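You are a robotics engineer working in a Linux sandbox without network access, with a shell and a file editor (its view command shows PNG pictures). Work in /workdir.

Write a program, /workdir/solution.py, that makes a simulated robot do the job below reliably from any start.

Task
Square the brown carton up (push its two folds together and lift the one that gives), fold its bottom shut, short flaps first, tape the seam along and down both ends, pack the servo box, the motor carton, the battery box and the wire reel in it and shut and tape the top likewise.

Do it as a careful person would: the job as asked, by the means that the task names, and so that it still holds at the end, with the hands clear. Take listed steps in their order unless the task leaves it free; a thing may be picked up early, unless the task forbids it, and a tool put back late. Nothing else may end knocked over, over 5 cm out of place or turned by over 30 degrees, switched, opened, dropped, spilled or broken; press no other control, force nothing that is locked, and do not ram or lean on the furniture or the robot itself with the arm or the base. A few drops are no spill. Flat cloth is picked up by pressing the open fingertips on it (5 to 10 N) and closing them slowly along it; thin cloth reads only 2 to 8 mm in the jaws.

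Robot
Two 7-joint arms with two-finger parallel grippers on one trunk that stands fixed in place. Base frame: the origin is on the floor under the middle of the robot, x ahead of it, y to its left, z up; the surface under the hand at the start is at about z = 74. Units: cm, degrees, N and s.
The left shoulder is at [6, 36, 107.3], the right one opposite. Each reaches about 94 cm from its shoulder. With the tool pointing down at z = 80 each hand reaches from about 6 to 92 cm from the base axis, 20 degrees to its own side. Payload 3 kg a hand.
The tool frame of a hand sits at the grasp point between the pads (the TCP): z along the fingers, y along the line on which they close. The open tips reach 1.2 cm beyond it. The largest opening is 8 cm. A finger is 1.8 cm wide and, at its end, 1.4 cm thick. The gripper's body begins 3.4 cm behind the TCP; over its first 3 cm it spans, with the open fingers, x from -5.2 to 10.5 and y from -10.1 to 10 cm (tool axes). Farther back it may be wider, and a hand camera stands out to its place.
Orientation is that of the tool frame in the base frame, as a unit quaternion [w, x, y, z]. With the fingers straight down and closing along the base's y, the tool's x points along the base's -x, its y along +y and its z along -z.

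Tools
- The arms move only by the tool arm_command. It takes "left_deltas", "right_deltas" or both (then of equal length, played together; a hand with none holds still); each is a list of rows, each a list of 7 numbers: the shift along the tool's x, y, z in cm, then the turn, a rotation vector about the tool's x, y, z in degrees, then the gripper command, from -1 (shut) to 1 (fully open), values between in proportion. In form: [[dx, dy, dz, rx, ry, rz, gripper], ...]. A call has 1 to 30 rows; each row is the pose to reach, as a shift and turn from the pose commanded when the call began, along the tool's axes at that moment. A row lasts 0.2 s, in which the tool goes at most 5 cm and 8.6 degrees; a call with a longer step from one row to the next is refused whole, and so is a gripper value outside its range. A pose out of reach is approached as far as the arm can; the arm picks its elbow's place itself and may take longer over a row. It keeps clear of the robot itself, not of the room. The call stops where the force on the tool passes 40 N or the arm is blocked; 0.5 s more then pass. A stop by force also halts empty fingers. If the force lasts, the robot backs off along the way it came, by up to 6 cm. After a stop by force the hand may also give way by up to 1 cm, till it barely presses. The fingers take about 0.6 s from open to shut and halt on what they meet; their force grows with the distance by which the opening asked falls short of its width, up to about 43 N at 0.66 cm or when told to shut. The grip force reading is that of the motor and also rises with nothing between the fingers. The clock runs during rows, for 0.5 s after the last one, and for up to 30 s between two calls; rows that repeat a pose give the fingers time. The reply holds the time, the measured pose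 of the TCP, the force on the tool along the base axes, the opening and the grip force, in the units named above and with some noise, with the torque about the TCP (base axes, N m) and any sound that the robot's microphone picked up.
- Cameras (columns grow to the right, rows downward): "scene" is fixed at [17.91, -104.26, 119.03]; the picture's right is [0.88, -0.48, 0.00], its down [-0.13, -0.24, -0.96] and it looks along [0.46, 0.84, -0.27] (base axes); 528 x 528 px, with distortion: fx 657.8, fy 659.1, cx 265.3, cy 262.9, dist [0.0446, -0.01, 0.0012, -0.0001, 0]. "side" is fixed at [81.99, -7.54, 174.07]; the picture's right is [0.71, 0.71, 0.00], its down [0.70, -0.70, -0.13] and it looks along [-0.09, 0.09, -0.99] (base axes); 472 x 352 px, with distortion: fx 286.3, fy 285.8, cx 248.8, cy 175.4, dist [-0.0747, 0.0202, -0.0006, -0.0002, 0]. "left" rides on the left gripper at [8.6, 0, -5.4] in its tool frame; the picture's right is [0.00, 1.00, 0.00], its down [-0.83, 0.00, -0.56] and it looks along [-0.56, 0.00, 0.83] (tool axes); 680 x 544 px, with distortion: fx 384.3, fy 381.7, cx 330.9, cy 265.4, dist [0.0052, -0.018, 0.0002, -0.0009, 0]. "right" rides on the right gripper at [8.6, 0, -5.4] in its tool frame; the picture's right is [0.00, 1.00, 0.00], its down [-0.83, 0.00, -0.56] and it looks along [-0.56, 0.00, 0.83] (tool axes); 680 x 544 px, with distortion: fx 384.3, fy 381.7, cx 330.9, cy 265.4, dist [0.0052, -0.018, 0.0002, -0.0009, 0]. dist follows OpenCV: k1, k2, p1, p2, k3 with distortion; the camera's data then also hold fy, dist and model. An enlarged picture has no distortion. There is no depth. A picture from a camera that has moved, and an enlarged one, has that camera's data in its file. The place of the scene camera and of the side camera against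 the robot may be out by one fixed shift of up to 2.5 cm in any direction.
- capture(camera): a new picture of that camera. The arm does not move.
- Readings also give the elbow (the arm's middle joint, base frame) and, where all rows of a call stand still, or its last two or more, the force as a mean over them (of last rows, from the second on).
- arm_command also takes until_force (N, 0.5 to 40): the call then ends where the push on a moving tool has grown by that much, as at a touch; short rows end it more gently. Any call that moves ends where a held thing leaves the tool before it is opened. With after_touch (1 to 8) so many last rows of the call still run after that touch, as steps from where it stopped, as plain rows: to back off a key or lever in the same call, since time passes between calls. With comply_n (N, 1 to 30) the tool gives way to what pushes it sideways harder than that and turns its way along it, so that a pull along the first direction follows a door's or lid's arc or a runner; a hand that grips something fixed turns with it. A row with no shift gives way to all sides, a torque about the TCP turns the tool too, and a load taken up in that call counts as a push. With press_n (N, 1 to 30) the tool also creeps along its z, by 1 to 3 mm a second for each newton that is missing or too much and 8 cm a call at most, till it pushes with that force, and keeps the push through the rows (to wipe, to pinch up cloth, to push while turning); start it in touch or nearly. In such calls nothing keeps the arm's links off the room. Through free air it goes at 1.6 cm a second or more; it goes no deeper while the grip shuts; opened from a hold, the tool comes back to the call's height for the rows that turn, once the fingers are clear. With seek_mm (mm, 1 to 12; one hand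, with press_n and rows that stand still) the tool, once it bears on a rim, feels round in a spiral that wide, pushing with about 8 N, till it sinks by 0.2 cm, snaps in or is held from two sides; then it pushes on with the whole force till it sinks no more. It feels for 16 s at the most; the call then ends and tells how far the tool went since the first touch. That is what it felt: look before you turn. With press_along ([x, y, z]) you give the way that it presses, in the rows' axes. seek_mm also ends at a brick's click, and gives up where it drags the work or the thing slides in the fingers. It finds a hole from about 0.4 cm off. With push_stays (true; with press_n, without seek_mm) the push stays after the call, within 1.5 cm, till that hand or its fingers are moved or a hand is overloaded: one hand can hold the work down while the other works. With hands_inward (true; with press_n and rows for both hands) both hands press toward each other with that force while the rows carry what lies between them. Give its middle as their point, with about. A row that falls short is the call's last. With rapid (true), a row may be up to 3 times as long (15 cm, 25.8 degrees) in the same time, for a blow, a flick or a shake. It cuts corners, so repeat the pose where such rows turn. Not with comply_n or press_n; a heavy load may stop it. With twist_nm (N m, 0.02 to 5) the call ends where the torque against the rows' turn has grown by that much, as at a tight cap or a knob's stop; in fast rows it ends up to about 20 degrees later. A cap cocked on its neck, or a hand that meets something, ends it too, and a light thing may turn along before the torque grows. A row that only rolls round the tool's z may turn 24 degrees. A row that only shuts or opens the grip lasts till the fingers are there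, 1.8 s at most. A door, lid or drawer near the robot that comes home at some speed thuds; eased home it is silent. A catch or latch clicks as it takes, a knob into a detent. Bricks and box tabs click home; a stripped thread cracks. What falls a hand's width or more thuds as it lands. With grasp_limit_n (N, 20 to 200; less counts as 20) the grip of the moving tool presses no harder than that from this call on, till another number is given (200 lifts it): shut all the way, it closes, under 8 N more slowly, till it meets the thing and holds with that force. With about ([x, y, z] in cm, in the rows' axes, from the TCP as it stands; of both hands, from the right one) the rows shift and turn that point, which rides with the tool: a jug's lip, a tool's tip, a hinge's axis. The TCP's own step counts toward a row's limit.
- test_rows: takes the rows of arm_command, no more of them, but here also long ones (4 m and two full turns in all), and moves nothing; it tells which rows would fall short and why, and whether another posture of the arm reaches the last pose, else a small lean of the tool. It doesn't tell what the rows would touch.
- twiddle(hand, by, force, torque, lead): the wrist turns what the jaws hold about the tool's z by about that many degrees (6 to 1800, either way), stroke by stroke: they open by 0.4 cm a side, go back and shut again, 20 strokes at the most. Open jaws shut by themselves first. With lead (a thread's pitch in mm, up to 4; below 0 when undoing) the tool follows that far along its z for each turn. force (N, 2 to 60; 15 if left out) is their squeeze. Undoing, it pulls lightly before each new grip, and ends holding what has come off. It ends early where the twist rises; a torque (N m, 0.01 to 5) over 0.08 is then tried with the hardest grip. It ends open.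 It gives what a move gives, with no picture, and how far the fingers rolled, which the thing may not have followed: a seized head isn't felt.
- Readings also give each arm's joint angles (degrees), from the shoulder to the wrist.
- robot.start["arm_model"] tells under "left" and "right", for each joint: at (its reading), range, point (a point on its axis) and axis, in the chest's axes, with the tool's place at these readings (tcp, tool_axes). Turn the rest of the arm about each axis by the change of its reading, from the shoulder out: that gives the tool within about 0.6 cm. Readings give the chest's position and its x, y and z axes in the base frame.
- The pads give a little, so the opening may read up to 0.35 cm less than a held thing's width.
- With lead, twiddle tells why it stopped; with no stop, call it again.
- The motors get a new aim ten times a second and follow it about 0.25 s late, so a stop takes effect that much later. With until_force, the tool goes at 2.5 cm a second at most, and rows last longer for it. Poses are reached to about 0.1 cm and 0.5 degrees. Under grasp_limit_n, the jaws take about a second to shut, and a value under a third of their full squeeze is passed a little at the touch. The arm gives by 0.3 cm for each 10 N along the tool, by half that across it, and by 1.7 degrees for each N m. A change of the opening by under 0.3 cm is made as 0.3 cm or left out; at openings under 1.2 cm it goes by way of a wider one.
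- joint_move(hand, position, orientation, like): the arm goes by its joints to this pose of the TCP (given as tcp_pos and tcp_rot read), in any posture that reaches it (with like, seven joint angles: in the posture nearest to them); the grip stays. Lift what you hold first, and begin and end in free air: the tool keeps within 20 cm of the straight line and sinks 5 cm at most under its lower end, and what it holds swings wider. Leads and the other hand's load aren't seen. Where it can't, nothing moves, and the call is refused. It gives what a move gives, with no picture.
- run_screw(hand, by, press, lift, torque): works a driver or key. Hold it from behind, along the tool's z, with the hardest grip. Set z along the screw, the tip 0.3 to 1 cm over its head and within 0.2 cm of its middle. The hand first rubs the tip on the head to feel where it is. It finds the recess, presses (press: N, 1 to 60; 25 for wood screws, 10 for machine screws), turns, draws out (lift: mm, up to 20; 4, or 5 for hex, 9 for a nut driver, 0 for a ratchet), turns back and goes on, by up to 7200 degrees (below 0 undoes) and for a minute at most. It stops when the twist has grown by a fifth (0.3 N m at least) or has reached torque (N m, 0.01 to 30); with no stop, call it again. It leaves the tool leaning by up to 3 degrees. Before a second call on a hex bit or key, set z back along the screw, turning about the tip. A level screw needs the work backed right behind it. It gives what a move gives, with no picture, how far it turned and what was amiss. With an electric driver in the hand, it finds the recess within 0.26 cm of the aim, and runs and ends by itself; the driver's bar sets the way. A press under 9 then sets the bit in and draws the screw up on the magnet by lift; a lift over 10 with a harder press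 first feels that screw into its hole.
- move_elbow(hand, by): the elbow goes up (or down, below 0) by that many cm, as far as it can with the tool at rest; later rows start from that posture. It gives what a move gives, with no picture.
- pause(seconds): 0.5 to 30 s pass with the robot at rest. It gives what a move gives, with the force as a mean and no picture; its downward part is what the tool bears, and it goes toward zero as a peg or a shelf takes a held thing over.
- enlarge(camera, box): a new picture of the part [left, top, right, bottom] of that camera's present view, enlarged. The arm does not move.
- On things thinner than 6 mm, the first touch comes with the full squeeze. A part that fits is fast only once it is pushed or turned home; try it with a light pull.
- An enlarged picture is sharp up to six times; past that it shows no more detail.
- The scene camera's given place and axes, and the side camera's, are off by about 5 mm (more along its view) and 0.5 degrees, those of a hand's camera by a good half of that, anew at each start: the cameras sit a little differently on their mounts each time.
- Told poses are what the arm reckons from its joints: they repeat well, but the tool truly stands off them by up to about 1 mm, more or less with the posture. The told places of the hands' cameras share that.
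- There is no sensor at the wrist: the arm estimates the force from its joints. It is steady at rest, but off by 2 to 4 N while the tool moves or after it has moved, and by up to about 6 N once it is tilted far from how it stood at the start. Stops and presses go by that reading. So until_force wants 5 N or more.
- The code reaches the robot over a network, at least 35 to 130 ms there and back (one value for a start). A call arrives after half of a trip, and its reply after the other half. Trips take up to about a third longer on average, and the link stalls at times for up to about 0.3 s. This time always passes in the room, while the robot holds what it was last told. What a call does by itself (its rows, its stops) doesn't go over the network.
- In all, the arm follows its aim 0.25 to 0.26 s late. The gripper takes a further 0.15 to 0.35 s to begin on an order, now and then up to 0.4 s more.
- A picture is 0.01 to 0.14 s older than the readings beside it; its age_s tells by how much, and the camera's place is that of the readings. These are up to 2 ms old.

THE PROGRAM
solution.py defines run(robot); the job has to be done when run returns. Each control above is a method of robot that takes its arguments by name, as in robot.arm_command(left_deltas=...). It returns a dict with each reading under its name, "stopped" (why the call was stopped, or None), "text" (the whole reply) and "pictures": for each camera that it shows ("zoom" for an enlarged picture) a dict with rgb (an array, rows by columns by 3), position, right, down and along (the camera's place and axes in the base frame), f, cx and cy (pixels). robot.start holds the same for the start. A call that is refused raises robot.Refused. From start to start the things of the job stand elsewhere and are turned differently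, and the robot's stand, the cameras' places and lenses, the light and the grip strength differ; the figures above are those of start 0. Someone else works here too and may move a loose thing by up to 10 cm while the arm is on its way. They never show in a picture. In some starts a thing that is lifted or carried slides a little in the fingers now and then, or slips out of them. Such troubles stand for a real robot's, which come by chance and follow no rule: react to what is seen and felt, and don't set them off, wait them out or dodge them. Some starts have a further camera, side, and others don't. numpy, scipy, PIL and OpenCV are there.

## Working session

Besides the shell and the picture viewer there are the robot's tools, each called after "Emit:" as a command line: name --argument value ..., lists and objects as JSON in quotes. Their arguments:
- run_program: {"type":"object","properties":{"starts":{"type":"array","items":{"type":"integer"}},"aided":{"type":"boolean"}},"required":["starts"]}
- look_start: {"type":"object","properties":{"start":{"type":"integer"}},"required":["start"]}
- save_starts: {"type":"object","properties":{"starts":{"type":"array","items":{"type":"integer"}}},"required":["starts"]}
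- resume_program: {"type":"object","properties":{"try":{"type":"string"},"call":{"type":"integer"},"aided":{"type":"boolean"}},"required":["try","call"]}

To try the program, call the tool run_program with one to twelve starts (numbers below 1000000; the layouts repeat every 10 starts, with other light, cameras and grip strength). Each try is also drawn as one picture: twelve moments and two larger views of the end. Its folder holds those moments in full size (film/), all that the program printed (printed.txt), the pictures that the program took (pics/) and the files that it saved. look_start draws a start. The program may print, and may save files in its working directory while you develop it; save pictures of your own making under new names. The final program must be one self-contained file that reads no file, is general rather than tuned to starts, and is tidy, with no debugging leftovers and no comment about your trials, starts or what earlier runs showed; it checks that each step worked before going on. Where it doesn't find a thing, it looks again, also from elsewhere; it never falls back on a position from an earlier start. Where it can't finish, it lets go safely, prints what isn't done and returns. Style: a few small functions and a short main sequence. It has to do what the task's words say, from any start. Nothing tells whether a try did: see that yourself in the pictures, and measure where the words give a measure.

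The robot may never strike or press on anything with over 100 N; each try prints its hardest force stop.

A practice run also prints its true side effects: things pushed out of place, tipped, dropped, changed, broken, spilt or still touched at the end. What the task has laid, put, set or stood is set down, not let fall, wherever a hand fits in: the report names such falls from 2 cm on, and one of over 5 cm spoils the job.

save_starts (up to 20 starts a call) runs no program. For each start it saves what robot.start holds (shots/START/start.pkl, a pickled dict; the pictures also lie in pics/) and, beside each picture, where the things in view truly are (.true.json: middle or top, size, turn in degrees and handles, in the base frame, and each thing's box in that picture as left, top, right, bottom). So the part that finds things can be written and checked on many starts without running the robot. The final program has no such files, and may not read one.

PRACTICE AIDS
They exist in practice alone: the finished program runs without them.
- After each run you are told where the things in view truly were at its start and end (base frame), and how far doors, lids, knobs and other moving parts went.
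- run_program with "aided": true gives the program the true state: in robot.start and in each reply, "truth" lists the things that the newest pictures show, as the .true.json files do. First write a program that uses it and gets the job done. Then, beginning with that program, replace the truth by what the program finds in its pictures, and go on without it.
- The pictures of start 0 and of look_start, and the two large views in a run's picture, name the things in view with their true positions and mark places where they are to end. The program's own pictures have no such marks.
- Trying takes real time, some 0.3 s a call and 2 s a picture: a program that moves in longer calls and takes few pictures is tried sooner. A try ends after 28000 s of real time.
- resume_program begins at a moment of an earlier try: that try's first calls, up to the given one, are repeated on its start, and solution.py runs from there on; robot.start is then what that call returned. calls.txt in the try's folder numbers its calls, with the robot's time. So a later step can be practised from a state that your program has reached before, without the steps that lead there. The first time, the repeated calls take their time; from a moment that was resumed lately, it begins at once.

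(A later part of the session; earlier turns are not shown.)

Emit:
run_program --starts '[30,32,33,34,35,36,38,39]' --aided true

```text
start 30: the program ran to its end; ended at 302 s after 126 calls; force stops 0; side effects: none; picture: runs/045_start30/film.png
truly, at the start (base frame, cm): brown carton middle [75.6, -4.7, 74.2], turned -91.0 degrees; servo box middle [78.6, 14.7, 76.1], turned -175.0 degrees; brown carton inside top [71.1, -4.7, 81.8], turned -91.0 degrees; motor carton middle [69.8, 14.8, 75.9], turned -93.0 degrees; battery box middle [78.4, 25.4, 76.0], turned 176.0 degrees; wire reel middle [69.4, 25.4, 76.0], turned -179.0 degrees; brown carton back bottom flap middle [66.4, -19.6, 75.1], turned to 0.0 degrees (shut 90.0, open 0.0); brown carton right bottom flap middle [66.8, -23.1, 74.4], turned to -0.0 degrees (shut 90.0, open 0.0); brown carton back wall middle [75.3, -19.7, 75.1], turned to 178.0 degrees (shut 90.0, open 0.0); brown carton right wall middle [75.3, -23.2, 74.4], turned to 2.0 degrees (shut 90.0, open 0.0); brown carton front bottom flap middle [66.7, -4.6, 74.2], turned to 0.0 degrees (shut 90.0, open 0.0); brown carton back top flap middle [84.2, -19.9, 75.1], turned to 0.0 degrees (shut 90.0, open 0.0); red tape gun middle [76.7, -40.8, 76.9], turned -14.0 degrees; brown carton left bottom flap middle [67.1, -1.1, 74.8], turned to 0.0 degrees (shut 90.0, open 0.0); brown carton left wall middle [75.6, -1.2, 74.8], turned to 2.0 degrees (shut 90.0, open 0.0); brown carton front top flap middle [84.5, -4.9, 74.2], turned to 0.0 degrees (shut 90.0, open 0.0)
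truly, at the end (base frame, cm): brown carton middle [61.7, -10.4, 74.2], turned -89.0 degrees; servo box middle [78.6, 14.7, 76.1], turned -175.0 degrees; brown carton inside top [57.2, -10.5, 81.8], turned -89.0 degrees; motor carton middle [69.8, 14.8, 75.9], turned -93.0 degrees; battery box middle [78.4, 25.4, 76.0], turned 176.0 degrees; wire reel middle [69.4, 25.4, 76.0], turned -179.0 degrees; brown carton back bottom flap middle [53.1, -25.6, 75.1], turned to 0.0 degrees (shut 90.0, open 0.0); brown carton back wall middle [62.0, -25.4, 75.1], turned to 178.0 degrees (shut 90.0, open 0.0); brown carton right bottom flap middle [53.6, -29.1, 74.4], turned to -0.0 degrees (shut 90.0, open 0.0); brown carton right wall middle [62.1, -28.9, 74.4], turned to 2.0 degrees (shut 90.0, open 0.0); brown carton back top flap middle [70.9, -25.2, 75.1], turned to 0.0 degrees (shut 90.0, open 0.0); brown carton right top flap middle [70.6, -28.7, 74.4], turned to 0.0 degrees (shut 90.0, open 0.0)
truly, parts that move: brown carton back bottom flap turns from 90 (shut) to 0 (open) degrees: 0 at the start, 0 to 0 on the way, 0 at the end; brown carton right bottom flap turns from 90 (shut) to 0 (open) degrees: -0 at the start, -0 to -0 on the way, -0 at the end; brown carton back wall turns from 90 (shut) to 0 (open) degrees: 178 at the start, 178 to 178 on the way, 178 at the end; brown carton right wall turns from 90 (shut) to 0 (open) degrees: 2 at the start, 2 to 2 on the way, 2 at the end; brown carton front bottom flap turns from 90 (shut) to 0 (open) degrees: 0 at the start, 0 to 0.1 on the way, 0.1 at the end; brown carton back top flap turns from 90 (shut) to 0 (open) degrees: 0 at the start, 0 to 0 on the way, 0 at the end; brown carton left bottom flap turns from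 90 (shut) to 0 (open) degrees: 0 at the start, 0 to 0 on the way, 0 at the end; brown carton left wall turns from 90 (shut) to 0 (open) degrees: 2 at the start, 2 to 2 on the way, 2 at the end
square the carton up: the carton has been moved
Not done: square the carton up; stand it bottom up; fold the short bottom flaps; fold the long bottom flaps; tape the bottom; turn the carton over; spread the long top flaps; spread the short top flaps; pack the servo box; pack the motor carton; pack the battery box; pack the wire reel; fold the short top flaps; fold the long top flaps; tape the top

start 32: the program ran to its end; ended at 329 s after 128 calls; force stops 0; side effects: none; picture: runs/045_start32/film.png
truly, at the start (base frame, cm): brown carton middle [74.2, 1.3, 74.2], turned -103.0 degrees; servo box middle [72.0, 25.1, 76.1], turned 99.0 degrees; brown carton inside top [69.9, 2.3, 81.8], turned -103.0 degrees; motor carton middle [71.5, 33.9, 75.9], turned -179.0 degrees; battery box middle [82.6, 26.0, 76.0], turned 90.0 degrees; wire reel middle [82.1, 35.0, 76.0], turned 95.0 degrees; brown carton back wall middle [70.9, -13.3, 75.1], turned to 178.0 degrees (shut 90.0, open 0.0); brown carton back bottom flap middle [62.2, -11.3, 75.1], turned to 0.0 degrees (shut 90.0, open 0.0); brown carton back top flap middle [79.6, -15.2, 75.1], turned to 0.0 degrees (shut 90.0, open 0.0); red tape gun middle [74.7, -38.0, 76.9], turned 7.0 degrees; brown carton front bottom flap middle [65.6, 3.3, 74.2], turned to 0.0 degrees (shut 90.0, open 0.0); spares tray middle [77.1, 29.9, 74.6], turned 95.0 degrees; brown carton left wall middle [75.0, 4.8, 74.8], turned to 2.0 degrees (shut 90.0, open 0.0); brown carton left bottom flap middle [66.7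, 6.7, 74.8], turned to 0.0 degrees (shut 90.0, open 0.0); brown carton front top flap middle [82.9, -0.6, 74.2], turned to 0.0 degrees (shut 90.0, open 0.0); brown carton left top flap middle [83.3, 2.9, 74.8], turned to 0.0 degrees (shut 90.0, open 0.0)
truly, at the end (base frame, cm): brown carton middle [60.9, -3.2, 74.2], turned -91.0 degrees; servo box middle [72.0, 25.1, 76.1], turned 99.0 degrees; brown carton inside top [56.4, -3.1, 81.8], turned -91.0 degrees; motor carton middle [71.5, 33.9, 75.9], turned -179.0 degrees; battery box middle [82.6, 26.0, 76.0], turned 90.0 degrees; wire reel middle [82.1, 35.0, 76.0], turned 95.0 degrees; brown carton right bottom flap middle [52.2, -21.6, 74.4], turned to 0.0 degrees (shut 90.0, open 0.0); brown carton right wall middle [60.7, -21.7, 74.4], turned to 2.0 degrees (shut 90.0, open 0.0); brown carton back bottom flap middle [51.8, -18.1, 75.1], turned to 0.0 degrees (shut 90.0, open 0.0); brown carton back wall middle [60.7, -18.2, 75.1], turned to 178.0 degrees (shut 90.0, open 0.0); brown carton right top flap middle [69.2, -21.8, 74.5], turned to 0.3 degrees (shut 90.0, open 0.0); brown carton back top flap middle [69.6, -18.3, 75.1], turned to -0.0 degrees (shut 90.0, open 0.0)
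truly, parts that move: brown carton back wall turns from 90 (shut) to 0 (open) degrees: 178 at the start, 178 to 178 on the way, 178 at the end; brown carton back bottom flap turns from 90 (shut) to 0 (open) degrees: 0 at the start, 0 to 0 on the way, 0 at the end; brown carton back top flap turns from 90 (shut) to 0 (open) degrees: 0 at the start, 0 to 0 on the way, -0 at the end; brown carton front bottom flap turns from 90 (shut) to 0 (open) degrees: 0 at the start, 0 to 0.1 on the way, 0.1 at the end; brown carton left wall turns from 90 (shut) to 0 (open) degrees: 2 at the start, 2 to 2 on the way, 2 at the end; brown carton left bottom flap turns from 90 (shut) to 0 (open) degrees: 0 at the start, 0 to 0 on the way, 0 at the end; brown carton front top flap turns from 90 (shut) to 0 (open) degrees: 0 at the start, 0 to 0 on the way, 0 at the end; brown carton left top flap turns from 90 (shut) to 0 (open) degrees: 0 at the start, 0 to 0 on the way, 0 at the end
Not done: square the carton up; stand it bottom up; fold the short bottom flaps; fold the long bottom flaps; tape the bottom; turn the carton over; spread the long top flaps; spread the short top flaps; pack the servo box; pack the motor carton; pack the battery box; pack the wire reel; fold the short top flaps; fold the long top flaps; tape the top

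start 33: the program ran to its end; ended at 676 s after 392 calls; force stops 0; side effects: none; picture: runs/045_start33/film.png
truly, at the start (base frame, cm): brown carton middle [67.0, 2.4, 74.2], turned -81.0 degrees; servo box middle [74.5, 27.1, 76.1], turned -174.0 degrees; brown carton inside top [62.6, 1.7, 81.8], turned -81.0 degrees; motor carton middle [65.7, 27.0, 75.9], turned -92.0 degrees; battery box middle [74.1, 37.8, 76.0], turned 177.0 degrees; wire reel middle [65.1, 37.6, 76.0], turned -178.0 degrees; brown carton back bottom flap middle [60.7, -13.8, 75.1], turned to 0.0 degrees (shut 90.0, open 0.0); brown carton right bottom flap middle [61.6, -17.2, 74.4], turned to -0.0 degrees (shut 90.0, open 0.0); brown carton front bottom flap middle [58.2, 1.0, 74.2], turned to 0.0 degrees (shut 90.0, open 0.0); brown carton left bottom flap middle [58.0, 4.5, 74.8], turned to 0.0 degrees (shut 90.0, open 0.0); brown carton back wall middle [69.4, -12.4, 75.1], turned to 178.0 degrees (shut 90.0, open 0.0); brown carton right wall middle [70.0, -15.9, 74.4], turned to 2.0 degrees (shut 90.0, open 0.0); brown carton left wall middle [66.4, 5.9, 74.8], turned to 2.0 degrees (shut 90.0, open 0.0); brown carton back top flap middle [78.2, -10.9, 75.1], turned to 0.0 degrees (shut 90.0, open 0.0); spares tray middle [69.9, 32.4, 74.6], turned -178.0 degrees; brown carton right top flap middle [78.4, -14.5, 74.4], turned to -0.0 degrees (shut 90.0, open 0.0)
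truly, at the end (base frame, cm): brown carton middle [67.9, 4.2, 79.2], turned -19.0 degrees; servo box middle [66.6, 0.7, 76.0], turned -111.0 degrees; brown carton inside top [65.3, -3.1, 74.8], turned -19.0 degrees; motor carton middle [63.4, -6.1, 75.8], turned 71.0 degrees; battery box middle [63.4, -6.3, 78.9], turned -109.0 degrees; wire reel middle [66.0, 0.8, 79.3], turned 162.0 degrees; brown carton back top flap middle [61.8, -13.7, 85.8], turned to -66.3 degrees (shut 90.0, open 0.0); brown carton front top flap middle [69.0, 7.5, 85.8], turned to -66.2 degrees (shut 90.0, open 0.0); brown carton left top flap middle [52.4, 1.4, 86.7], turned to -42.9 degrees (shut 90.0, open 0.0); brown carton back wall middle [63.0, -10.4, 79.2], turned to 91.0 degrees (shut 90.0, open 0.0); brown carton right top flap middle [78.4, -7.6, 86.8], turned to -41.8 degrees (shut 90.0, open 0.0); red tape gun middle [73.1, -31.9, 76.9], turned 3.0 degrees; spares tray middle [69.9, 32.4, 74.6], turned -178.0 degrees
truly, parts that move: brown carton back bottom flap turns from 90 (shut) to 0 (open) degrees: 0 at the start, -2.2 to 90.3 on the way, 90 at the end; brown carton right bottom flap turns from 90 (shut) to 0 (open) degrees: -0 at the start, -0 to 148.5 on the way, 89.7 at the end; brown carton front bottom flap turns from 90 (shut) to 0 (open) degrees: 0 at the start, 0 to 90.3 on the way, 90 at the end; brown carton left bottom flap turns from 90 (shut) to 0 (open) degrees: 0 at the start, 0 to 147.5 on the way, 89.7 at the end; brown carton back wall turns from 90 (shut) to 0 (open) degrees: 178 at the start, 45 to 178 on the way, 91 at the end; brown carton right wall turns from 90 (shut) to 0 (open) degrees: 2 at the start, 2 to 135 on the way, 89 at the end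; brown carton left wall turns from 90 (shut) to 0 (open) degrees: 2 at the start, 2 to 135 on the way, 89 at the end; brown carton back top flap turns from 90 (shut) to 0 (open) degrees: 0 at the start, -114.9 to 1.2 on the way, -66.3 at the end
Not done: fold the short top flaps; fold the long top flaps; tape the top

start 34: the program ran to its end; ended at 707 s after 393 calls; force stops 0; side effects: none; picture: runs/045_start34/film.png
truly, at the start (base frame, cm): brown carton middle [68.0, 4.9, 74.2], turned -69.0 degrees; servo box middle [78.4, 28.1, 76.1], turned 176.0 degrees; brown carton inside top [63.8, 3.3, 81.8], turned -69.0 degrees; motor carton middle [69.7, 29.5, 75.9], turned -102.0 degrees; battery box middle [79.9, 38.7, 76.0], turned 167.0 degrees; wire reel middle [71.0, 40.1, 76.0], turned 172.0 degrees; brown carton back bottom flap middle [65.0, -12.3, 75.1], turned to 0.0 degrees (shut 90.0, open 0.0); brown carton right bottom flap middle [66.6, -15.4, 74.4], turned to -0.0 degrees (shut 90.0, open 0.0); brown carton back wall middle [73.3, -9.1, 75.1], turned to 178.0 degrees (shut 90.0, open 0.0); red tape gun middle [73.5, -27.1, 76.9], turned 3.0 degrees; brown carton front bottom flap middle [59.7, 1.8, 74.2], turned to 0.0 degrees (shut 90.0, open 0.0); brown carton left bottom flap middle [58.8, 5.2, 74.8], turned to 0.0 degrees (shut 90.0, open 0.0); spares tray middle [74.8, 34.1, 74.6], turned 172.0 degrees; brown carton back top flap middle [81.6, -5.9, 75.1], turned to 0.0 degrees (shut 90.0, open 0.0); brown carton left wall middle [66.7, 8.2, 74.8], turned to 2.0 degrees (shut 90.0, open 0.0); brown carton front top flap middle [76.3, 8.1, 74.2], turned to 0.0 degrees (shut 90.0, open 0.0)
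truly, at the end (base frame, cm): brown carton middle [67.2, 5.4, 79.2], turned -20.0 degrees; servo box middle [66.3, 1.9, 76.0], turned -111.0 degrees; brown carton inside top [64.6, -1.8, 74.8], turned -20.0 degrees; motor carton middle [63.6, -5.3, 75.8], turned 69.0 degrees; battery box middle [63.6, -5.1, 78.9], turned -111.0 degrees; wire reel middle [66.0, 1.7, 79.3], turned 149.0 degrees; brown carton back top flap middle [60.8, -12.3, 85.8], turned to -66.3 degrees (shut 90.0, open 0.0); brown carton front top flap middle [68.4, 8.7, 85.9], turned to -66.1 degrees (shut 90.0, open 0.0); brown carton left top flap middle [51.6, 2.9, 86.7], turned to -42.9 degrees (shut 90.0, open 0.0); brown carton back wall middle [62.0, -9.1, 79.2], turned to 90.3 degrees (shut 90.0, open 0.0); brown carton right top flap middle [77.5, -6.5, 86.7], turned to -42.5 degrees (shut 90.0, open 0.0); red tape gun middle [73.6, -27.1, 76.9], turned 3.0 degrees
truly, parts that move: brown carton back bottom flap turns from 90 (shut) to 0 (open) degrees: 0 at the start, -2.2 to 90.3 on the way, 90 at the end; brown carton right bottom flap turns from 90 (shut) to 0 (open) degrees: -0 at the start, -0 to 147.1 on the way, 89.7 at the end; brown carton back wall turns from 90 (shut) to 0 (open) degrees: 178 at the start, 45 to 178 on the way, 90.3 at the end; brown carton front bottom flap turns from 90 (shut) to 0 (open) degrees: 0 at the start, 0 to 90.3 on the way, 90 at the end; brown carton left bottom flap turns from 90 (shut) to 0 (open) degrees: 0 at the start, 0 to 151 on the way, 89.7 at the end; brown carton back top flap turns from 90 (shut) to 0 (open) degrees: 0 at the start, -114.8 to 1 on the way, -66.3 at the end; brown carton left wall turns from 90 (shut) to 0 (open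) degrees: 2 at the start, 2 to 135 on the way, 89.7 at the end; brown carton front top flap turns from 90 (shut) to 0 (open) degrees: 0 at the start, -114.5 to 0.5 on the way, -66.1 at the end
Not done: fold the short top flaps; fold the long top flaps; tape the top

start 35: the program ran to its end; ended at 622 s after 387 calls; force stops 2, the hardest at 48 N; side effects: none; picture: runs/045_start35/film.png
truly, at the start (base frame, cm): brown carton middle [74.5, 2.1, 74.2], turned -104.0 degrees; servo box middle [68.8, 35.2, 76.1], turned 128.0 degrees; brown carton inside top [70.2, 3.2, 81.8], turned -104.0 degrees; motor carton middle [64.1, 42.6, 75.9], turned -150.0 degrees; battery box middle [77.7, 41.1, 76.0], turned 119.0 degrees; wire reel middle [72.9, 48.7, 76.0], turned 124.0 degrees; brown carton back bottom flap middle [62.4, -10.4, 75.1], turned to 0.0 degrees (shut 90.0, open 0.0); brown carton back wall middle [71.0, -12.5, 75.1], turned to 178.0 degrees (shut 90.0, open 0.0); brown carton front bottom flap middle [65.9, 4.2, 74.2], turned to 0.0 degrees (shut 90.0, open 0.0); brown carton left bottom flap middle [67.1, 7.5, 74.8], turned to 0.0 degrees (shut 90.0, open 0.0); spares tray middle [70.9, 41.9, 74.6], turned 124.0 degrees; brown carton back top flap middle [79.6, -14.5, 75.1], turned to 0.0 degrees (shut 90.0, open 0.0); brown carton left wall middle [75.3, 5.5, 74.8], turned to 2.0 degrees (shut 90.0, open 0.0); red tape gun middle [72.0, -34.0, 76.9], turned 0.0 degrees; brown carton front top flap middle [83.1, 0.0, 74.2], turned to 0.0 degrees (shut 90.0, open 0.0); brown carton left top flap middle [83.6, 3.6, 74.8], turned to 0.0 degrees (shut 90.0, open 0.0)
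truly, at the end (base frame, cm): brown carton middle [70.7, 0.2, 79.2], turned -24.0 degrees; servo box middle [69.3, -3.2, 76.0], turned 65.0 degrees; brown carton inside top [67.6, -6.8, 74.8], turned -24.0 degrees; motor carton middle [66.0, -10.1, 75.8], turned -114.0 degrees; battery box middle [65.8, -10.3, 78.9], turned -115.0 degrees; wire reel middle [69.2, -3.1, 79.3], turned 91.0 degrees; brown carton back top flap middle [63.1, -17.1, 85.9], turned to -66.0 degrees (shut 90.0, open 0.0); brown carton left top flap middle [55.0, -1.3, 86.7], turned to -43.1 degrees (shut 90.0, open 0.0); brown carton back wall middle [64.5, -13.9, 79.2], turned to 90.3 degrees (shut 90.0, open 0.0); brown carton right top flap middle [80.2, -12.4, 86.8], turned to -42.1 degrees (shut 90.0, open 0.0); brown carton front top flap middle [72.1, 3.4, 85.9], turned to -65.7 degrees (shut 90.0, open 0.0); red tape gun middle [72.2, -34.2, 76.9], turned 0.0 degrees
truly, parts that move: brown carton back bottom flap turns from 90 (shut) to 0 (open) degrees: 0 at the start, -2.3 to 90.3 on the way, 90 at the end; brown carton back wall turns from 90 (shut) to 0 (open) degrees: 178 at the start, 45 to 178 on the way, 90.3 at the end; brown carton front bottom flap turns from 90 (shut) to 0 (open) degrees: 0 at the start, 0 to 90.3 on the way, 90 at the end; brown carton left bottom flap turns from 90 (shut) to 0 (open) degrees: 0 at the start, 0 to 146 on the way, 89.7 at the end; brown carton back top flap turns from 90 (shut) to 0 (open) degrees: 0 at the start, -114.6 to 1.1 on the way, -66 at the end; brown carton left wall turns from 90 (shut) to 0 (open) degrees: 2 at the start, 2 to 135 on the way, 89.7 at the end; brown carton front top flap turns from 90 (shut) to 0 (open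) degrees: 0 at the start, -113.9 to 0.9 on the way, -65.7 at the end; brown carton left top flap turns from 90 (shut) to 0 (open) degrees: 0 at the start, -92.2 to 0 on the way, -43.1 at the end
fold the short top flaps: stopped in row 17 (left hand): the force on the tool passed its limit at 42 N (the readings are from after the stop); the commanded pose is now the measured one
fold the short top flaps: stopped in row 16 (left hand): the force on the tool passed its limit at 48 N (the readings are from after the stop); the commanded pose is now the measured one
Not done: fold the short top flaps; fold the long top flaps; tape the top

start 36: the program ran to its end; ended at 303 s after 130 calls; force stops 0; side effects: none; picture: runs/045_start36/film.png
truly, at the start (base frame, cm): brown carton middle [73.4, 0.3, 74.2], turned -110.0 degrees; servo box middle [75.9, 36.7, 76.1], turned -9.0 degrees; brown carton inside top [69.2, 1.9, 81.8], turned -110.0 degrees; motor carton middle [84.4, 34.5, 75.9], turned 73.0 degrees; battery box middle [73.6, 26.3, 76.0], turned -18.0 degrees; wire reel middle [82.3, 24.1, 76.0], turned -13.0 degrees; brown carton back bottom flap middle [59.8, -10.7, 75.1], turned to 0.0 degrees (shut 90.0, open 0.0); brown carton right bottom flap middle [59.0, -14.1, 74.4], turned to -0.0 degrees (shut 90.0, open 0.0); spares tray middle [79.0, 30.4, 74.6], turned -13.0 degrees; brown carton front bottom flap middle [65.0, 3.4, 74.2], turned to 0.0 degrees (shut 90.0, open 0.0); brown carton left bottom flap middle [66.6, 6.6, 74.8], turned to 0.0 degrees (shut 90.0, open 0.0); brown carton back wall middle [68.2, -13.7, 75.1], turned to 178.0 degrees (shut 90.0, open 0.0)
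truly, at the end (base frame, cm): brown carton middle [62.2, -2.2, 74.2], turned -90.0 degrees; servo box middle [75.9, 36.7, 76.1], turned -9.0 degrees; brown carton inside top [57.7, -2.2, 81.8], turned -90.0 degrees; motor carton middle [84.4, 34.5, 75.9], turned 73.0 degrees; battery box middle [73.6, 26.3, 76.0], turned -18.0 degrees; wire reel middle [82.3, 24.1, 76.0], turned -13.0 degrees; brown carton right bottom flap middle [53.6, -20.7, 74.4], turned to -0.0 degrees (shut 90.0, open 0.0); brown carton back bottom flap middle [53.2, -17.2, 75.1], turned to 0.0 degrees (shut 90.0, open 0.0); brown carton right wall middle [62.1, -20.8, 74.4], turned to 2.0 degrees (shut 90.0, open 0.0); brown carton back wall middle [62.1, -17.2, 75.1], turned to 178.0 degrees (shut 90.0, open 0.0)
truly, parts that move: brown carton back bottom flap turns from 90 (shut) to 0 (open) degrees: 0 at the start, 0 to 0 on the way, 0 at the end; brown carton right bottom flap turns from 90 (shut) to 0 (open) degrees: -0 at the start, -0 to -0 on the way, -0 at the end; brown carton front bottom flap turns from 90 (shut) to 0 (open) degrees: 0 at the start, 0 to 0.2 on the way, 0.1 at the end; brown carton left bottom flap turns from 90 (shut) to 0 (open) degrees: 0 at the start, 0 to 0 on the way, 0 at the end; brown carton back wall turns from 90 (shut) to 0 (open) degrees: 178 at the start, 178 to 178 on the way, 178 at the end; brown carton back top flap turns from 90 (shut) to 0 (open) degrees: 0 at the start, 0 to 0 on the way, -0 at the end; brown carton right top flap turns from 90 (shut) to 0 (open) degrees: -0 at the start, -0 to -0 on the way, 0 at the end; brown carton right wall turns from 90 (shut) to 0 (open) degrees: 2 at the start, 2 to 2 on the way, 2 at the end
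square the carton up: stopped in row 13 (left hand): the arm was blocked; the commanded pose is now the measured one
Not done: square the carton up; stand it bottom up; fold the short bottom flaps; fold the long bottom flaps; tape the bottom; turn the carton over; spread the long top flaps; spread the short top flaps; pack the servo box; pack the motor carton; pack the battery box; pack the wire reel; fold the short top flaps; fold the long top flaps; tape the top

start 38: the program ran to its end; ended at 321 s after 128 calls; force stops 0; side effects: none; picture: runs/045_start38/film.png
truly, at the start (base frame, cm): brown carton middle [73.4, -0.6, 74.2], turned -100.0 degrees; servo box middle [83.5, 19.9, 76.1], turned -179.0 degrees; brown carton inside top [69.0, 0.2, 81.8], turned -100.0 degrees; motor carton middle [74.8, 20.7, 75.9], turned -97.0 degrees; battery box middle [84.1, 30.6, 76.0], turned 172.0 degrees; wire reel middle [75.1, 31.3, 76.0], turned 177.0 degrees; brown carton back bottom flap middle [62.1, -13.8, 75.1], turned to 0.0 degrees (shut 90.0, open 0.0); spares tray middle [79.4, 25.7, 74.6], turned 177.0 degrees; brown carton right bottom flap middle [61.8, -17.3, 74.4], turned to -0.0 degrees (shut 90.0, open 0.0); brown carton left bottom flap middle [65.7, 4.4, 74.8], turned to 0.0 degrees (shut 90.0, open 0.0); brown carton back wall middle [70.8, -15.3, 75.1], turned to 178.0 degrees (shut 90.0, open 0.0); brown carton right wall middle [70.2, -18.8, 74.4], turned to 2.0 degrees (shut 90.0, open 0.0); brown carton front bottom flap middle [64.7, 1.0, 74.2], turned to 0.0 degrees (shut 90.0, open 0.0); brown carton left wall middle [74.0, 2.9, 74.8], turned to 2.0 degrees (shut 90.0, open 0.0); brown carton back top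 flap middle [79.5, -16.9, 75.1], turned to 0.0 degrees (shut 90.0, open 0.0); brown carton right top flap middle [78.5, -20.3, 74.4], turned to -0.0 degrees (shut 90.0, open 0.0)
truly, at the end (base frame, cm): brown carton middle [61.8, -6.7, 74.2], turned -87.0 degrees; servo box middle [83.5, 19.9, 76.1], turned -179.0 degrees; brown carton inside top [57.4, -6.9, 81.8], turned -87.0 degrees; motor carton middle [74.8, 20.7, 75.9], turned -97.0 degrees; battery box middle [84.1, 30.6, 76.0], turned 172.0 degrees; wire reel middle [75.1, 31.3, 76.0], turned 177.0 degrees; brown carton back bottom flap middle [53.6, -22.1, 75.1], turned to 0.0 degrees (shut 90.0, open 0.0); brown carton right bottom flap middle [54.2, -25.6, 74.4], turned to -0.0 degrees (shut 90.0, open 0.0); brown carton back wall middle [62.5, -21.7, 75.1], turned to 178.0 degrees (shut 90.0, open 0.0); brown carton right wall middle [62.7, -25.2, 74.4], turned to 2.0 degrees (shut 90.0, open 0.0); brown carton right top flap middle [71.1, -24.8, 74.4], turned to -0.0 degrees (shut 90.0, open 0.0); brown carton back top flap middle [71.4, -21.3, 75.1], turned to 0.0 degrees (shut 90.0, open 0.0)
truly, parts that move: brown carton back bottom flap turns from 90 (shut) to 0 (open) degrees: 0 at the start, 0 to 0 on the way, 0 at the end; brown carton right bottom flap turns from 90 (shut) to 0 (open) degrees: -0 at the start, -0 to -0 on the way, -0 at the end; brown carton left bottom flap turns from 90 (shut) to 0 (open) degrees: 0 at the start, 0 to 0 on the way, 0 at the end; brown carton back wall turns from 90 (shut) to 0 (open) degrees: 178 at the start, 178 to 178 on the way, 178 at the end; brown carton right wall turns from 90 (shut) to 0 (open) degrees: 2 at the start, 2 to 2 on the way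, 2 at the end; brown carton front bottom flap turns from 90 (shut) to 0 (open) degrees: 0 at the start, 0 to 0.1 on the way, 0.1 at the end; brown carton left wall turns from 90 (shut) to 0 (open) degrees: 2 at the start, 2 to 2 on the way, 2 at the end; brown carton back top flap turns from 90 (shut) to 0 (open) degrees: 0 at the start, 0 to 0 on the way, 0 at the end
Not done: square the carton up; stand it bottom up; fold the short bottom flaps; fold the long bottom flaps; tape the bottom; turn the carton over; spread the long top flaps; spread the short top flaps; pack the servo box; pack the motor carton; pack the battery box; pack the wire reel; fold the short top flaps; fold the long top flaps; tape the top

start 39: the program ran to its end; ended at 331 s after 137 calls; force stops 0; side effects: none; picture: runs/045_start39/film.png
truly, at the start (base frame, cm): brown carton middle [68.7, -10.2, 74.2], turned -73.0 degrees; servo box middle [79.0, 24.1, 76.1], turned -174.0 degrees; brown carton inside top [64.5, -11.5, 81.8], turned -73.0 degrees; motor carton middle [70.2, 24.0, 75.9], turned -92.0 degrees; battery box middle [78.5, 34.7, 76.0], turned 177.0 degrees; wire reel middle [69.5, 34.6, 76.0], turned -178.0 degrees; spares tray middle [74.4, 29.4, 74.6], turned -178.0 degrees; brown carton back bottom flap middle [64.7, -27.2, 75.1], turned to 0.0 degrees (shut 90.0, open 0.0); brown carton front bottom flap middle [60.2, -12.8, 74.2], turned to 0.0 degrees (shut 90.0, open 0.0); brown carton right bottom flap middle [66.1, -30.4, 74.4], turned to -0.0 degrees (shut 90.0, open 0.0); brown carton left bottom flap middle [59.6, -9.4, 74.8], turned to 0.0 degrees (shut 90.0, open 0.0); brown carton back wall middle [73.1, -24.5, 75.1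], turned to 178.0 degrees (shut 90.0, open 0.0); brown carton left wall middle [67.7, -6.9, 74.8], turned to 2.0 degrees (shut 90.0, open 0.0); red tape gun middle [68.7, -43.0, 76.9], turned -7.0 degrees; brown carton back top flap middle [81.6, -21.9, 75.1], turned to 0.0 degrees (shut 90.0, open 0.0); brown carton front top flap middle [77.2, -7.6, 74.2], turned to 0.0 degrees (shut 90.0, open 0.0)
truly, at the end (base frame, cm): brown carton middle [61.1, -2.4, 74.2], turned -85.0 degrees; servo box middle [79.0, 24.1, 76.1], turned -174.0 degrees; brown carton inside top [56.6, -2.7, 81.8], turned -85.0 degrees; motor carton middle [70.2, 24.0, 75.9], turned -92.0 degrees; battery box middle [78.5, 34.7, 76.0], turned 177.0 degrees; wire reel middle [69.5, 34.6, 76.0], turned -178.0 degrees; brown carton right bottom flap middle [54.2, -21.5, 74.4], turned to 0.0 degrees (shut 90.0, open 0.0); brown carton back bottom flap middle [53.5, -18.0, 75.1], turned to -0.0 degrees (shut 90.0, open 0.0); brown carton right wall middle [62.6, -20.8, 74.4], turned to 2.0 degrees (shut 90.0, open 0.0); brown carton back wall middle [62.3, -17.3, 75.1], turned to 178.0 degrees (shut 90.0, open 0.0); red tape gun middle [68.7, -43.0, 76.9], turned -7.0 degrees
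truly, parts that move: brown carton back bottom flap turns from 90 (shut) to 0 (open) degrees: 0 at the start, 0 to 0 on the way, -0 at the end; brown carton front bottom flap turns from 90 (shut) to 0 (open) degrees: 0 at the start, 0 to 0.1 on the way, 0.1 at the end; brown carton right bottom flap turns from 90 (shut) to 0 (open) degrees: -0 at the start, -0 to -0 on the way, 0 at the end; brown carton left bottom flap turns from 90 (shut) to 0 (open) degrees: 0 at the start, 0 to 0 on the way, 0 at the end; brown carton back wall turns from 90 (shut) to 0 (open) degrees: 178 at the start, 178 to 178 on the way, 178 at the end; brown carton left wall turns from 90 (shut) to 0 (open) degrees: 2 at the start, 2 to 2 on the way, 2 at the end; brown carton back top flap turns from 90 (shut) to 0 (open) degrees: 0 at the start, 0 to 0 on the way, -0 at the end; brown carton front top flap turns from 90 (shut) to 0 (open) degrees: 0 at the start, 0 to 0.1 on the way, 0.1 at the end
square the carton up: stopped in row 21 (left hand): the arm was blocked; the commanded pose is now the measured one
square the carton up: stopped in row 22 (left hand): the arm was blocked; the commanded pose is now the measured one
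Not done: square the carton up; stand it bottom up; fold the short bottom flaps; fold the long bottom flaps; tape the bottom; turn the carton over; spread the long top flaps; spread the short top flaps; pack the servo box; pack the motor carton; pack the battery box; pack the wire reel; fold the short top flaps; fold the long top flaps; tape the top
```

```bash
cd /workdir; for s in 32 36 39 33; do echo == $s; grep -A16 "== square" runs/045_start$s/detail.txt | grep -v rest: | cut -c1-150; done; grep -h "blocked" -B2 runs/045_start3[69]/detail.txt | cut -c1-130; grep -h "MOVED\|been moved" -B2 runs/045_start30/detail.txt | cut -c1-130
```

```text
== 32
== square the carton up
  fit13 card [61.56 -5.78  0.23  2.47] overlap 0.972 (0.4s)
  #44 t59 square_up:476  l[61.4 14.6 78.5] F[ 2 -1 -1] g4.01 r[ 61.6 -26.2  79.1] F[ 0  1 -2] g3.98
  fit14 card [0.45 0.2 ] overlap 0.977 (0.2s)
  #47 t62 square_up:478  l[61.5 14.6 75.5] F[ 2 -1  0] g4.01 r[ 61.6 -26.2  76.1] F[-1  3 -1] g3.98
  #48 t64 square_up:479  l[61.6 13.7 75.6] F[ 3 16  1] g4.01 r[ 61.8 -25.3  76.1] F[ -1 -15  -1] g3.98
  #49 t70 square_up:480  l[61.5  3.2 86.8] F[ 0 -1  0] g4.01 r[ 61.6 -24.8  88.9] F[ 1  0 -1] g3.98
  #50 t74 square_up:480  l[61.5  1.4 88.8] F[-1  2  0] g4.01 r[ 61.6 -17.1  90.6] F[-1  1 -1] g3.98
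  #51 t89 square_up:481 pause l[61.5  1.4 88.8] F[-1  2  0] g4.01 r[ 61.6 -17.1  90.6] F[-1  0 -2] g3.98
  #52 t95 square_up:483  l[61.5  6.4 76.9] F[-1  2  0] g4.01 r[ 61.6 -20.   89.7] F[ 0  2 -1] g3.98
  #53 t97 square_up:486  l[61.5  8.8 76.9] F[0 2 0] g4.01 r[ 61.6 -22.   91.2] F[ 0  0 -1] g3.98
  #54 t100 square_up:487  l[ 61.4  11.9 103. ] F[ 2 -1  0] g4.01 r[ 61.6 -25.1 105.2] F[ 0  0 -1] g3.98
  fit15 card [61.33 -6.85 -0.06  2.68] overlap 0.973 (0.5s)
  #61 t114 square_up:476  l[61.3 13.5 78.5] F[ 2 -1  0] g4.01 r[ 61.3 -27.3  79. ] F[-1  1  0] g3.98
== 36
== square the carton up
  fit13 card [61.73 -5.81 -0.11  3.92] overlap 0.976 (0.4s)
  #44 t57 square_up:476  l[61.8 14.6 78.5] F[-1  1  0] g3.99 r[ 61.8 -26.2  79. ] F[ 0  0 -1] g3.97
  fit14 card [ 0.19 -0.25] overlap 0.970 (0.2s)
  #47 t59 square_up:478  l[61.7 14.6 75.5] F[ 2  1 -1] g3.99 r[ 61.7 -26.2  76. ] F[0 0 1] g3.97
  #48 t61 square_up:479  l[61.9 13.7 75.4] F[ 0 16 -4] g3.99 r[ 61.8 -25.3  76. ] F[  1 -18   1] g3.97
  #49 t68 square_up:480  l[61.7  3.2 86.8] F[ 0 -1  0] g3.99 r[ 61.7 -24.8  88.9] F[ 0 -1  0] g3.97
  #50 t71 square_up:480  l[61.8  1.4 88.7] F[2 1 0] g3.99 r[ 61.7 -17.2  90.6] F[ 1 -1  0] g3.97
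  #51 t86 square_up:481 pause l[61.8  1.4 88.8] F[ 2  1 -1] g3.99 r[ 61.7 -17.2  90.6] F[ 1 -1  0] g3.97
  #52 t92 square_up:483  l[61.8  6.3 76.9] F[ 2  2 -1] g3.99 r[ 61.7 -20.   89.7] F[ 0  0 -1] g3.97
  #53 t94 square_up:486  l[61.8  8.9 76.9] F[ 1  1 -4] g3.99 r[ 61.7 -22.1  91.3] F[-1  0 -1] g3.97
  #54 t96 square_up:487  l[ 61.8  11.9 102.9] F[ 0  2 -3] g3.99 r[ 61.7 -25.1 105.3] F[ 0 -1 -1] g3.97
  fit15 card [61.88 -6.45 -0.36  3.77] overlap 0.977 (0.5s)
  #61 t110 square_up:476  l[62.  13.9 78.5] F[0 2 0] g3.99 r[ 61.8 -26.9  79.1] F[ 2 -2  1] g3.97
== 39
== square the carton up
  fit13 card [61.77 -6.72  0.77  0.96] overlap 0.956 (0.3s)
  #45 t56 square_up:476  l[61.5 13.7 78.6] F[0 0 2] g3.99 r[ 62.  -27.1  79. ] F[ 0 -1  1] g3.99
  fit14 card [-0.17 -0.17] overlap 0.971 (0.2s)
  #48 t59 square_up:478  l[61.5 13.7 75.6] F[ 1 -1  2] g3.99 r[ 62.1 -27.2  76. ] F[-1  0  0] g3.99
  #49 t61 square_up:479  l[61.6 12.8 75.5] F[-1 17  0] g3.99 r[ 62.1 -26.3  76. ] F[  1 -18   0] g3.99
  #50 t68 square_up:480  l[61.6  2.2 86.7] F[ 2 -1  3] g3.99 r[ 62.  -25.6  89. ] F[-1 -1  1] g3.99
  #51 t71 square_up:480  l[61.7  0.5 88.8] F[ 3 -2  1] g3.99 r[ 62.  -18.   90.6] F[ 1 -2  0] g3.99
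  #52 t87 square_up:481 pause l[61.7  0.5 88.8] F[ 3 -2  1] g3.99 r[ 61.9 -18.   90.6] F[ 1 -2  0] g3.99
  #53 t91 square_up:483  l[61.6  4.3 81.4] F[ 2 -2  1] g3.99 r[ 61.9 -19.6  89.8] F[ 0 -2  0] g3.99 stopped=stopped in row 21 (left hand): the arm was
square the carton up: stopped in row 21 (left hand): the arm was blocked; the commanded pose is now the measured one
  #54 t92 withdraw:799  l[61.6  4.3 81.4] F[ 2 -2  1] g6.01 TEXT: ['the left forearm leant on something, up to 6 N']
  #55 t93 withdraw:800  l[61.3  4.1 81.4] F[ 3 -2  3] g6.01 stopped=stopped in row 2 (left hand): the arm was blocked (forearm on something outside); 
  #56 t96 withdraw:802 joint_move l[ 55.9  30.  116. ] F[0 1 0] g6.01 TEXT: ['the left forearm leant on something, up to 15 N']
  #57 t97 withdraw:799  r[ 61.9 -19.6  89.9] F[ 1 -2  1] g6.01
  #58 t100 withdraw:800  r[ 61.9 -20.7 110. ] F[ 1 -3  0] g6.01
  #59 t104 withdraw:802 joint_move r[ 56. -30. 116.] F[ 0 -1  0] g6.01
== 33
== square the carton up
  fit13 card [61.65 -2.17  0.82  1.72] overlap 0.966 (0.4s)
  #44 t53 square_up:476  l[61.4 18.2 78.5] F[0 0 1] g3.98 r[ 62.  -22.6  79. ] F[ 0  0 -1] g4.02
  fit14 card [-0.15 -0.28] overlap 0.966 (0.2s)
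  #47 t56 square_up:478  l[61.4 18.2 75.5] F[0 1 0] g3.98 r[ 62.  -22.6  76. ] F[-1  1  1] g4.02
  #48 t57 square_up:479  l[61.5 17.4 75.4] F[ 0 19  0] g3.98 r[ 62.1 -21.8  76. ] F[ -2 -19  -1] g4.02
  #49 t64 square_up:480  l[61.6  6.8 86.8] F[0 1 2] g3.98 r[ 61.9 -21.1  88.9] F[ 1  0 -2] g4.02
  #50 t67 square_up:480  l[61.5  5.  88.8] F[0 3 2] g3.98 r[ 61.8 -13.5  90.6] F[ 0  1 -3] g4.02
  #51 t83 square_up:481 pause l[61.6  5.  88.8] F[0 3 1] g3.98 r[ 61.8 -13.5  90.5] F[ 0  1 -3] g4.02
  #52 t89 square_up:483  l[61.5 10.  76.9] F[-1  1  2] g3.98 r[ 61.9 -16.4  89.8] F[ 0  3 -1] g4.02
  #53 t90 square_up:486  l[61.4 12.4 77. ] F[0 3 1] g3.98 r[ 62.  -18.4  91.3] F[-1  3 -2] g4.02
  #54 t93 square_up:487  l[ 61.4  15.5 103. ] F[0 0 1] g3.98 r[ 61.9 -21.4 105.2] F[ 1  0 -1] g4.02
  fit15 card [61.62 -3.1   0.19  1.78] overlap 0.968 (0.5s)
  #61 t107 square_up:476  l[61.6 17.2 78.6] F[-1  1  2] g3.98 r[ 61.8 -23.5  79.1] F[-1  1  0] g4.02
  #65 t114 square_up:479  l[62.1 13.1 75.5] F[ 2 18 -2] g3.99 r[ 61.9 -26.   76. ] F[  0 -18  -1] g3.97
  #66 t120 square_up:480  l[61.9  2.6 86.8] F[ 2  4 -1] g3.99 r[ 61.7 -25.4  88.9] F[ 0 -2 -1] g3.97
  #67 t124 square_up:480  l[61.8  0.6 88.8] F[ 0  3 -4] g3.99 r[ 61.8 -18.1  90.6] F[2 0 1] g3.97 stopped=stopped in row 13 (left 
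square the carton up: stopped in row 13 (left hand): the arm was blocked; the commanded pose is now the measured one
  #68 t125 withdraw:799  l[61.8  0.6 88.8] F[ 0  3 -4] g6.01 TEXT: ['the left forearm leant on something, up to 11 N']
  #69 t126 withdraw:800  l[61.6  0.5 88.9] F[ 1  3 -3] g6.01 stopped=stopped in row 2 (left hand): the arm was blocked (forearm on
--
  #51 t71 square_up:480  l[61.7  0.5 88.8] F[ 3 -2  1] g3.99 r[ 62.  -18.   90.6] F[ 1 -2  0] g3.99
  #52 t87 square_up:481 pause l[61.7  0.5 88.8] F[ 3 -2  1] g3.99 r[ 61.9 -18.   90.6] F[ 1 -2  0] g3.99
  #53 t91 square_up:483  l[61.6  4.3 81.4] F[ 2 -2  1] g3.99 r[ 61.9 -19.6  89.8] F[ 0 -2  0] g3.99 stopped=stopped in row 21 (lef
square the carton up: stopped in row 21 (left hand): the arm was blocked; the commanded pose is now the measured one
  #54 t92 withdraw:799  l[61.6  4.3 81.4] F[ 2 -2  1] g6.01 TEXT: ['the left forearm leant on something, up to 6 N']
  #55 t93 withdraw:800  l[61.3  4.1 81.4] F[ 3 -2  3] g6.01 stopped=stopped in row 2 (left hand): the arm was blocked (forearm on 
--
  #89 t181 square_up:480  l[61.6 -0.7 88.7] F[ 2 -2  3] g3.99 r[ 62.4 -19.2  90.5] F[ 0 -1  1] g3.99
  #90 t197 square_up:481 pause l[61.6 -0.7 88.7] F[ 2 -2  2] g3.99 r[ 62.4 -19.1  90.5] F[ 0 -2  1] g3.99
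  #91 t202 square_up:483  l[61.4  3.4 80.8] F[ 3 -3  3] g3.99 r[ 62.4 -20.6  89.9] F[ 0 -1  0] g3.99 stopped=stopped in row 22 (le
square the carton up: stopped in row 22 (left hand): the arm was blocked; the commanded pose is now the measured one
  #92 t203 withdraw:799  l[61.4  3.4 80.8] F[ 3 -3  3] g6.01 TEXT: ['the left forearm leant on something, up to 5 N']
  #93 t204 withdraw:800  l[61.3  3.3 81. ] F[ 2 -2  2] g6.01 stopped=stopped in row 2 (left hand): the arm was blocked; the comman
  #95 t218 square_up:476  l[61.6  3.4 78.5] F[ 0  0 -1] g4.0 r[ 62.3 -37.4  79. ] F[ 1  0 -1] g4.0
  fit20 card [ 1.34 -0.5 ] overlap 0.956 (0.2s)
square the carton up: the carton has been moved
```

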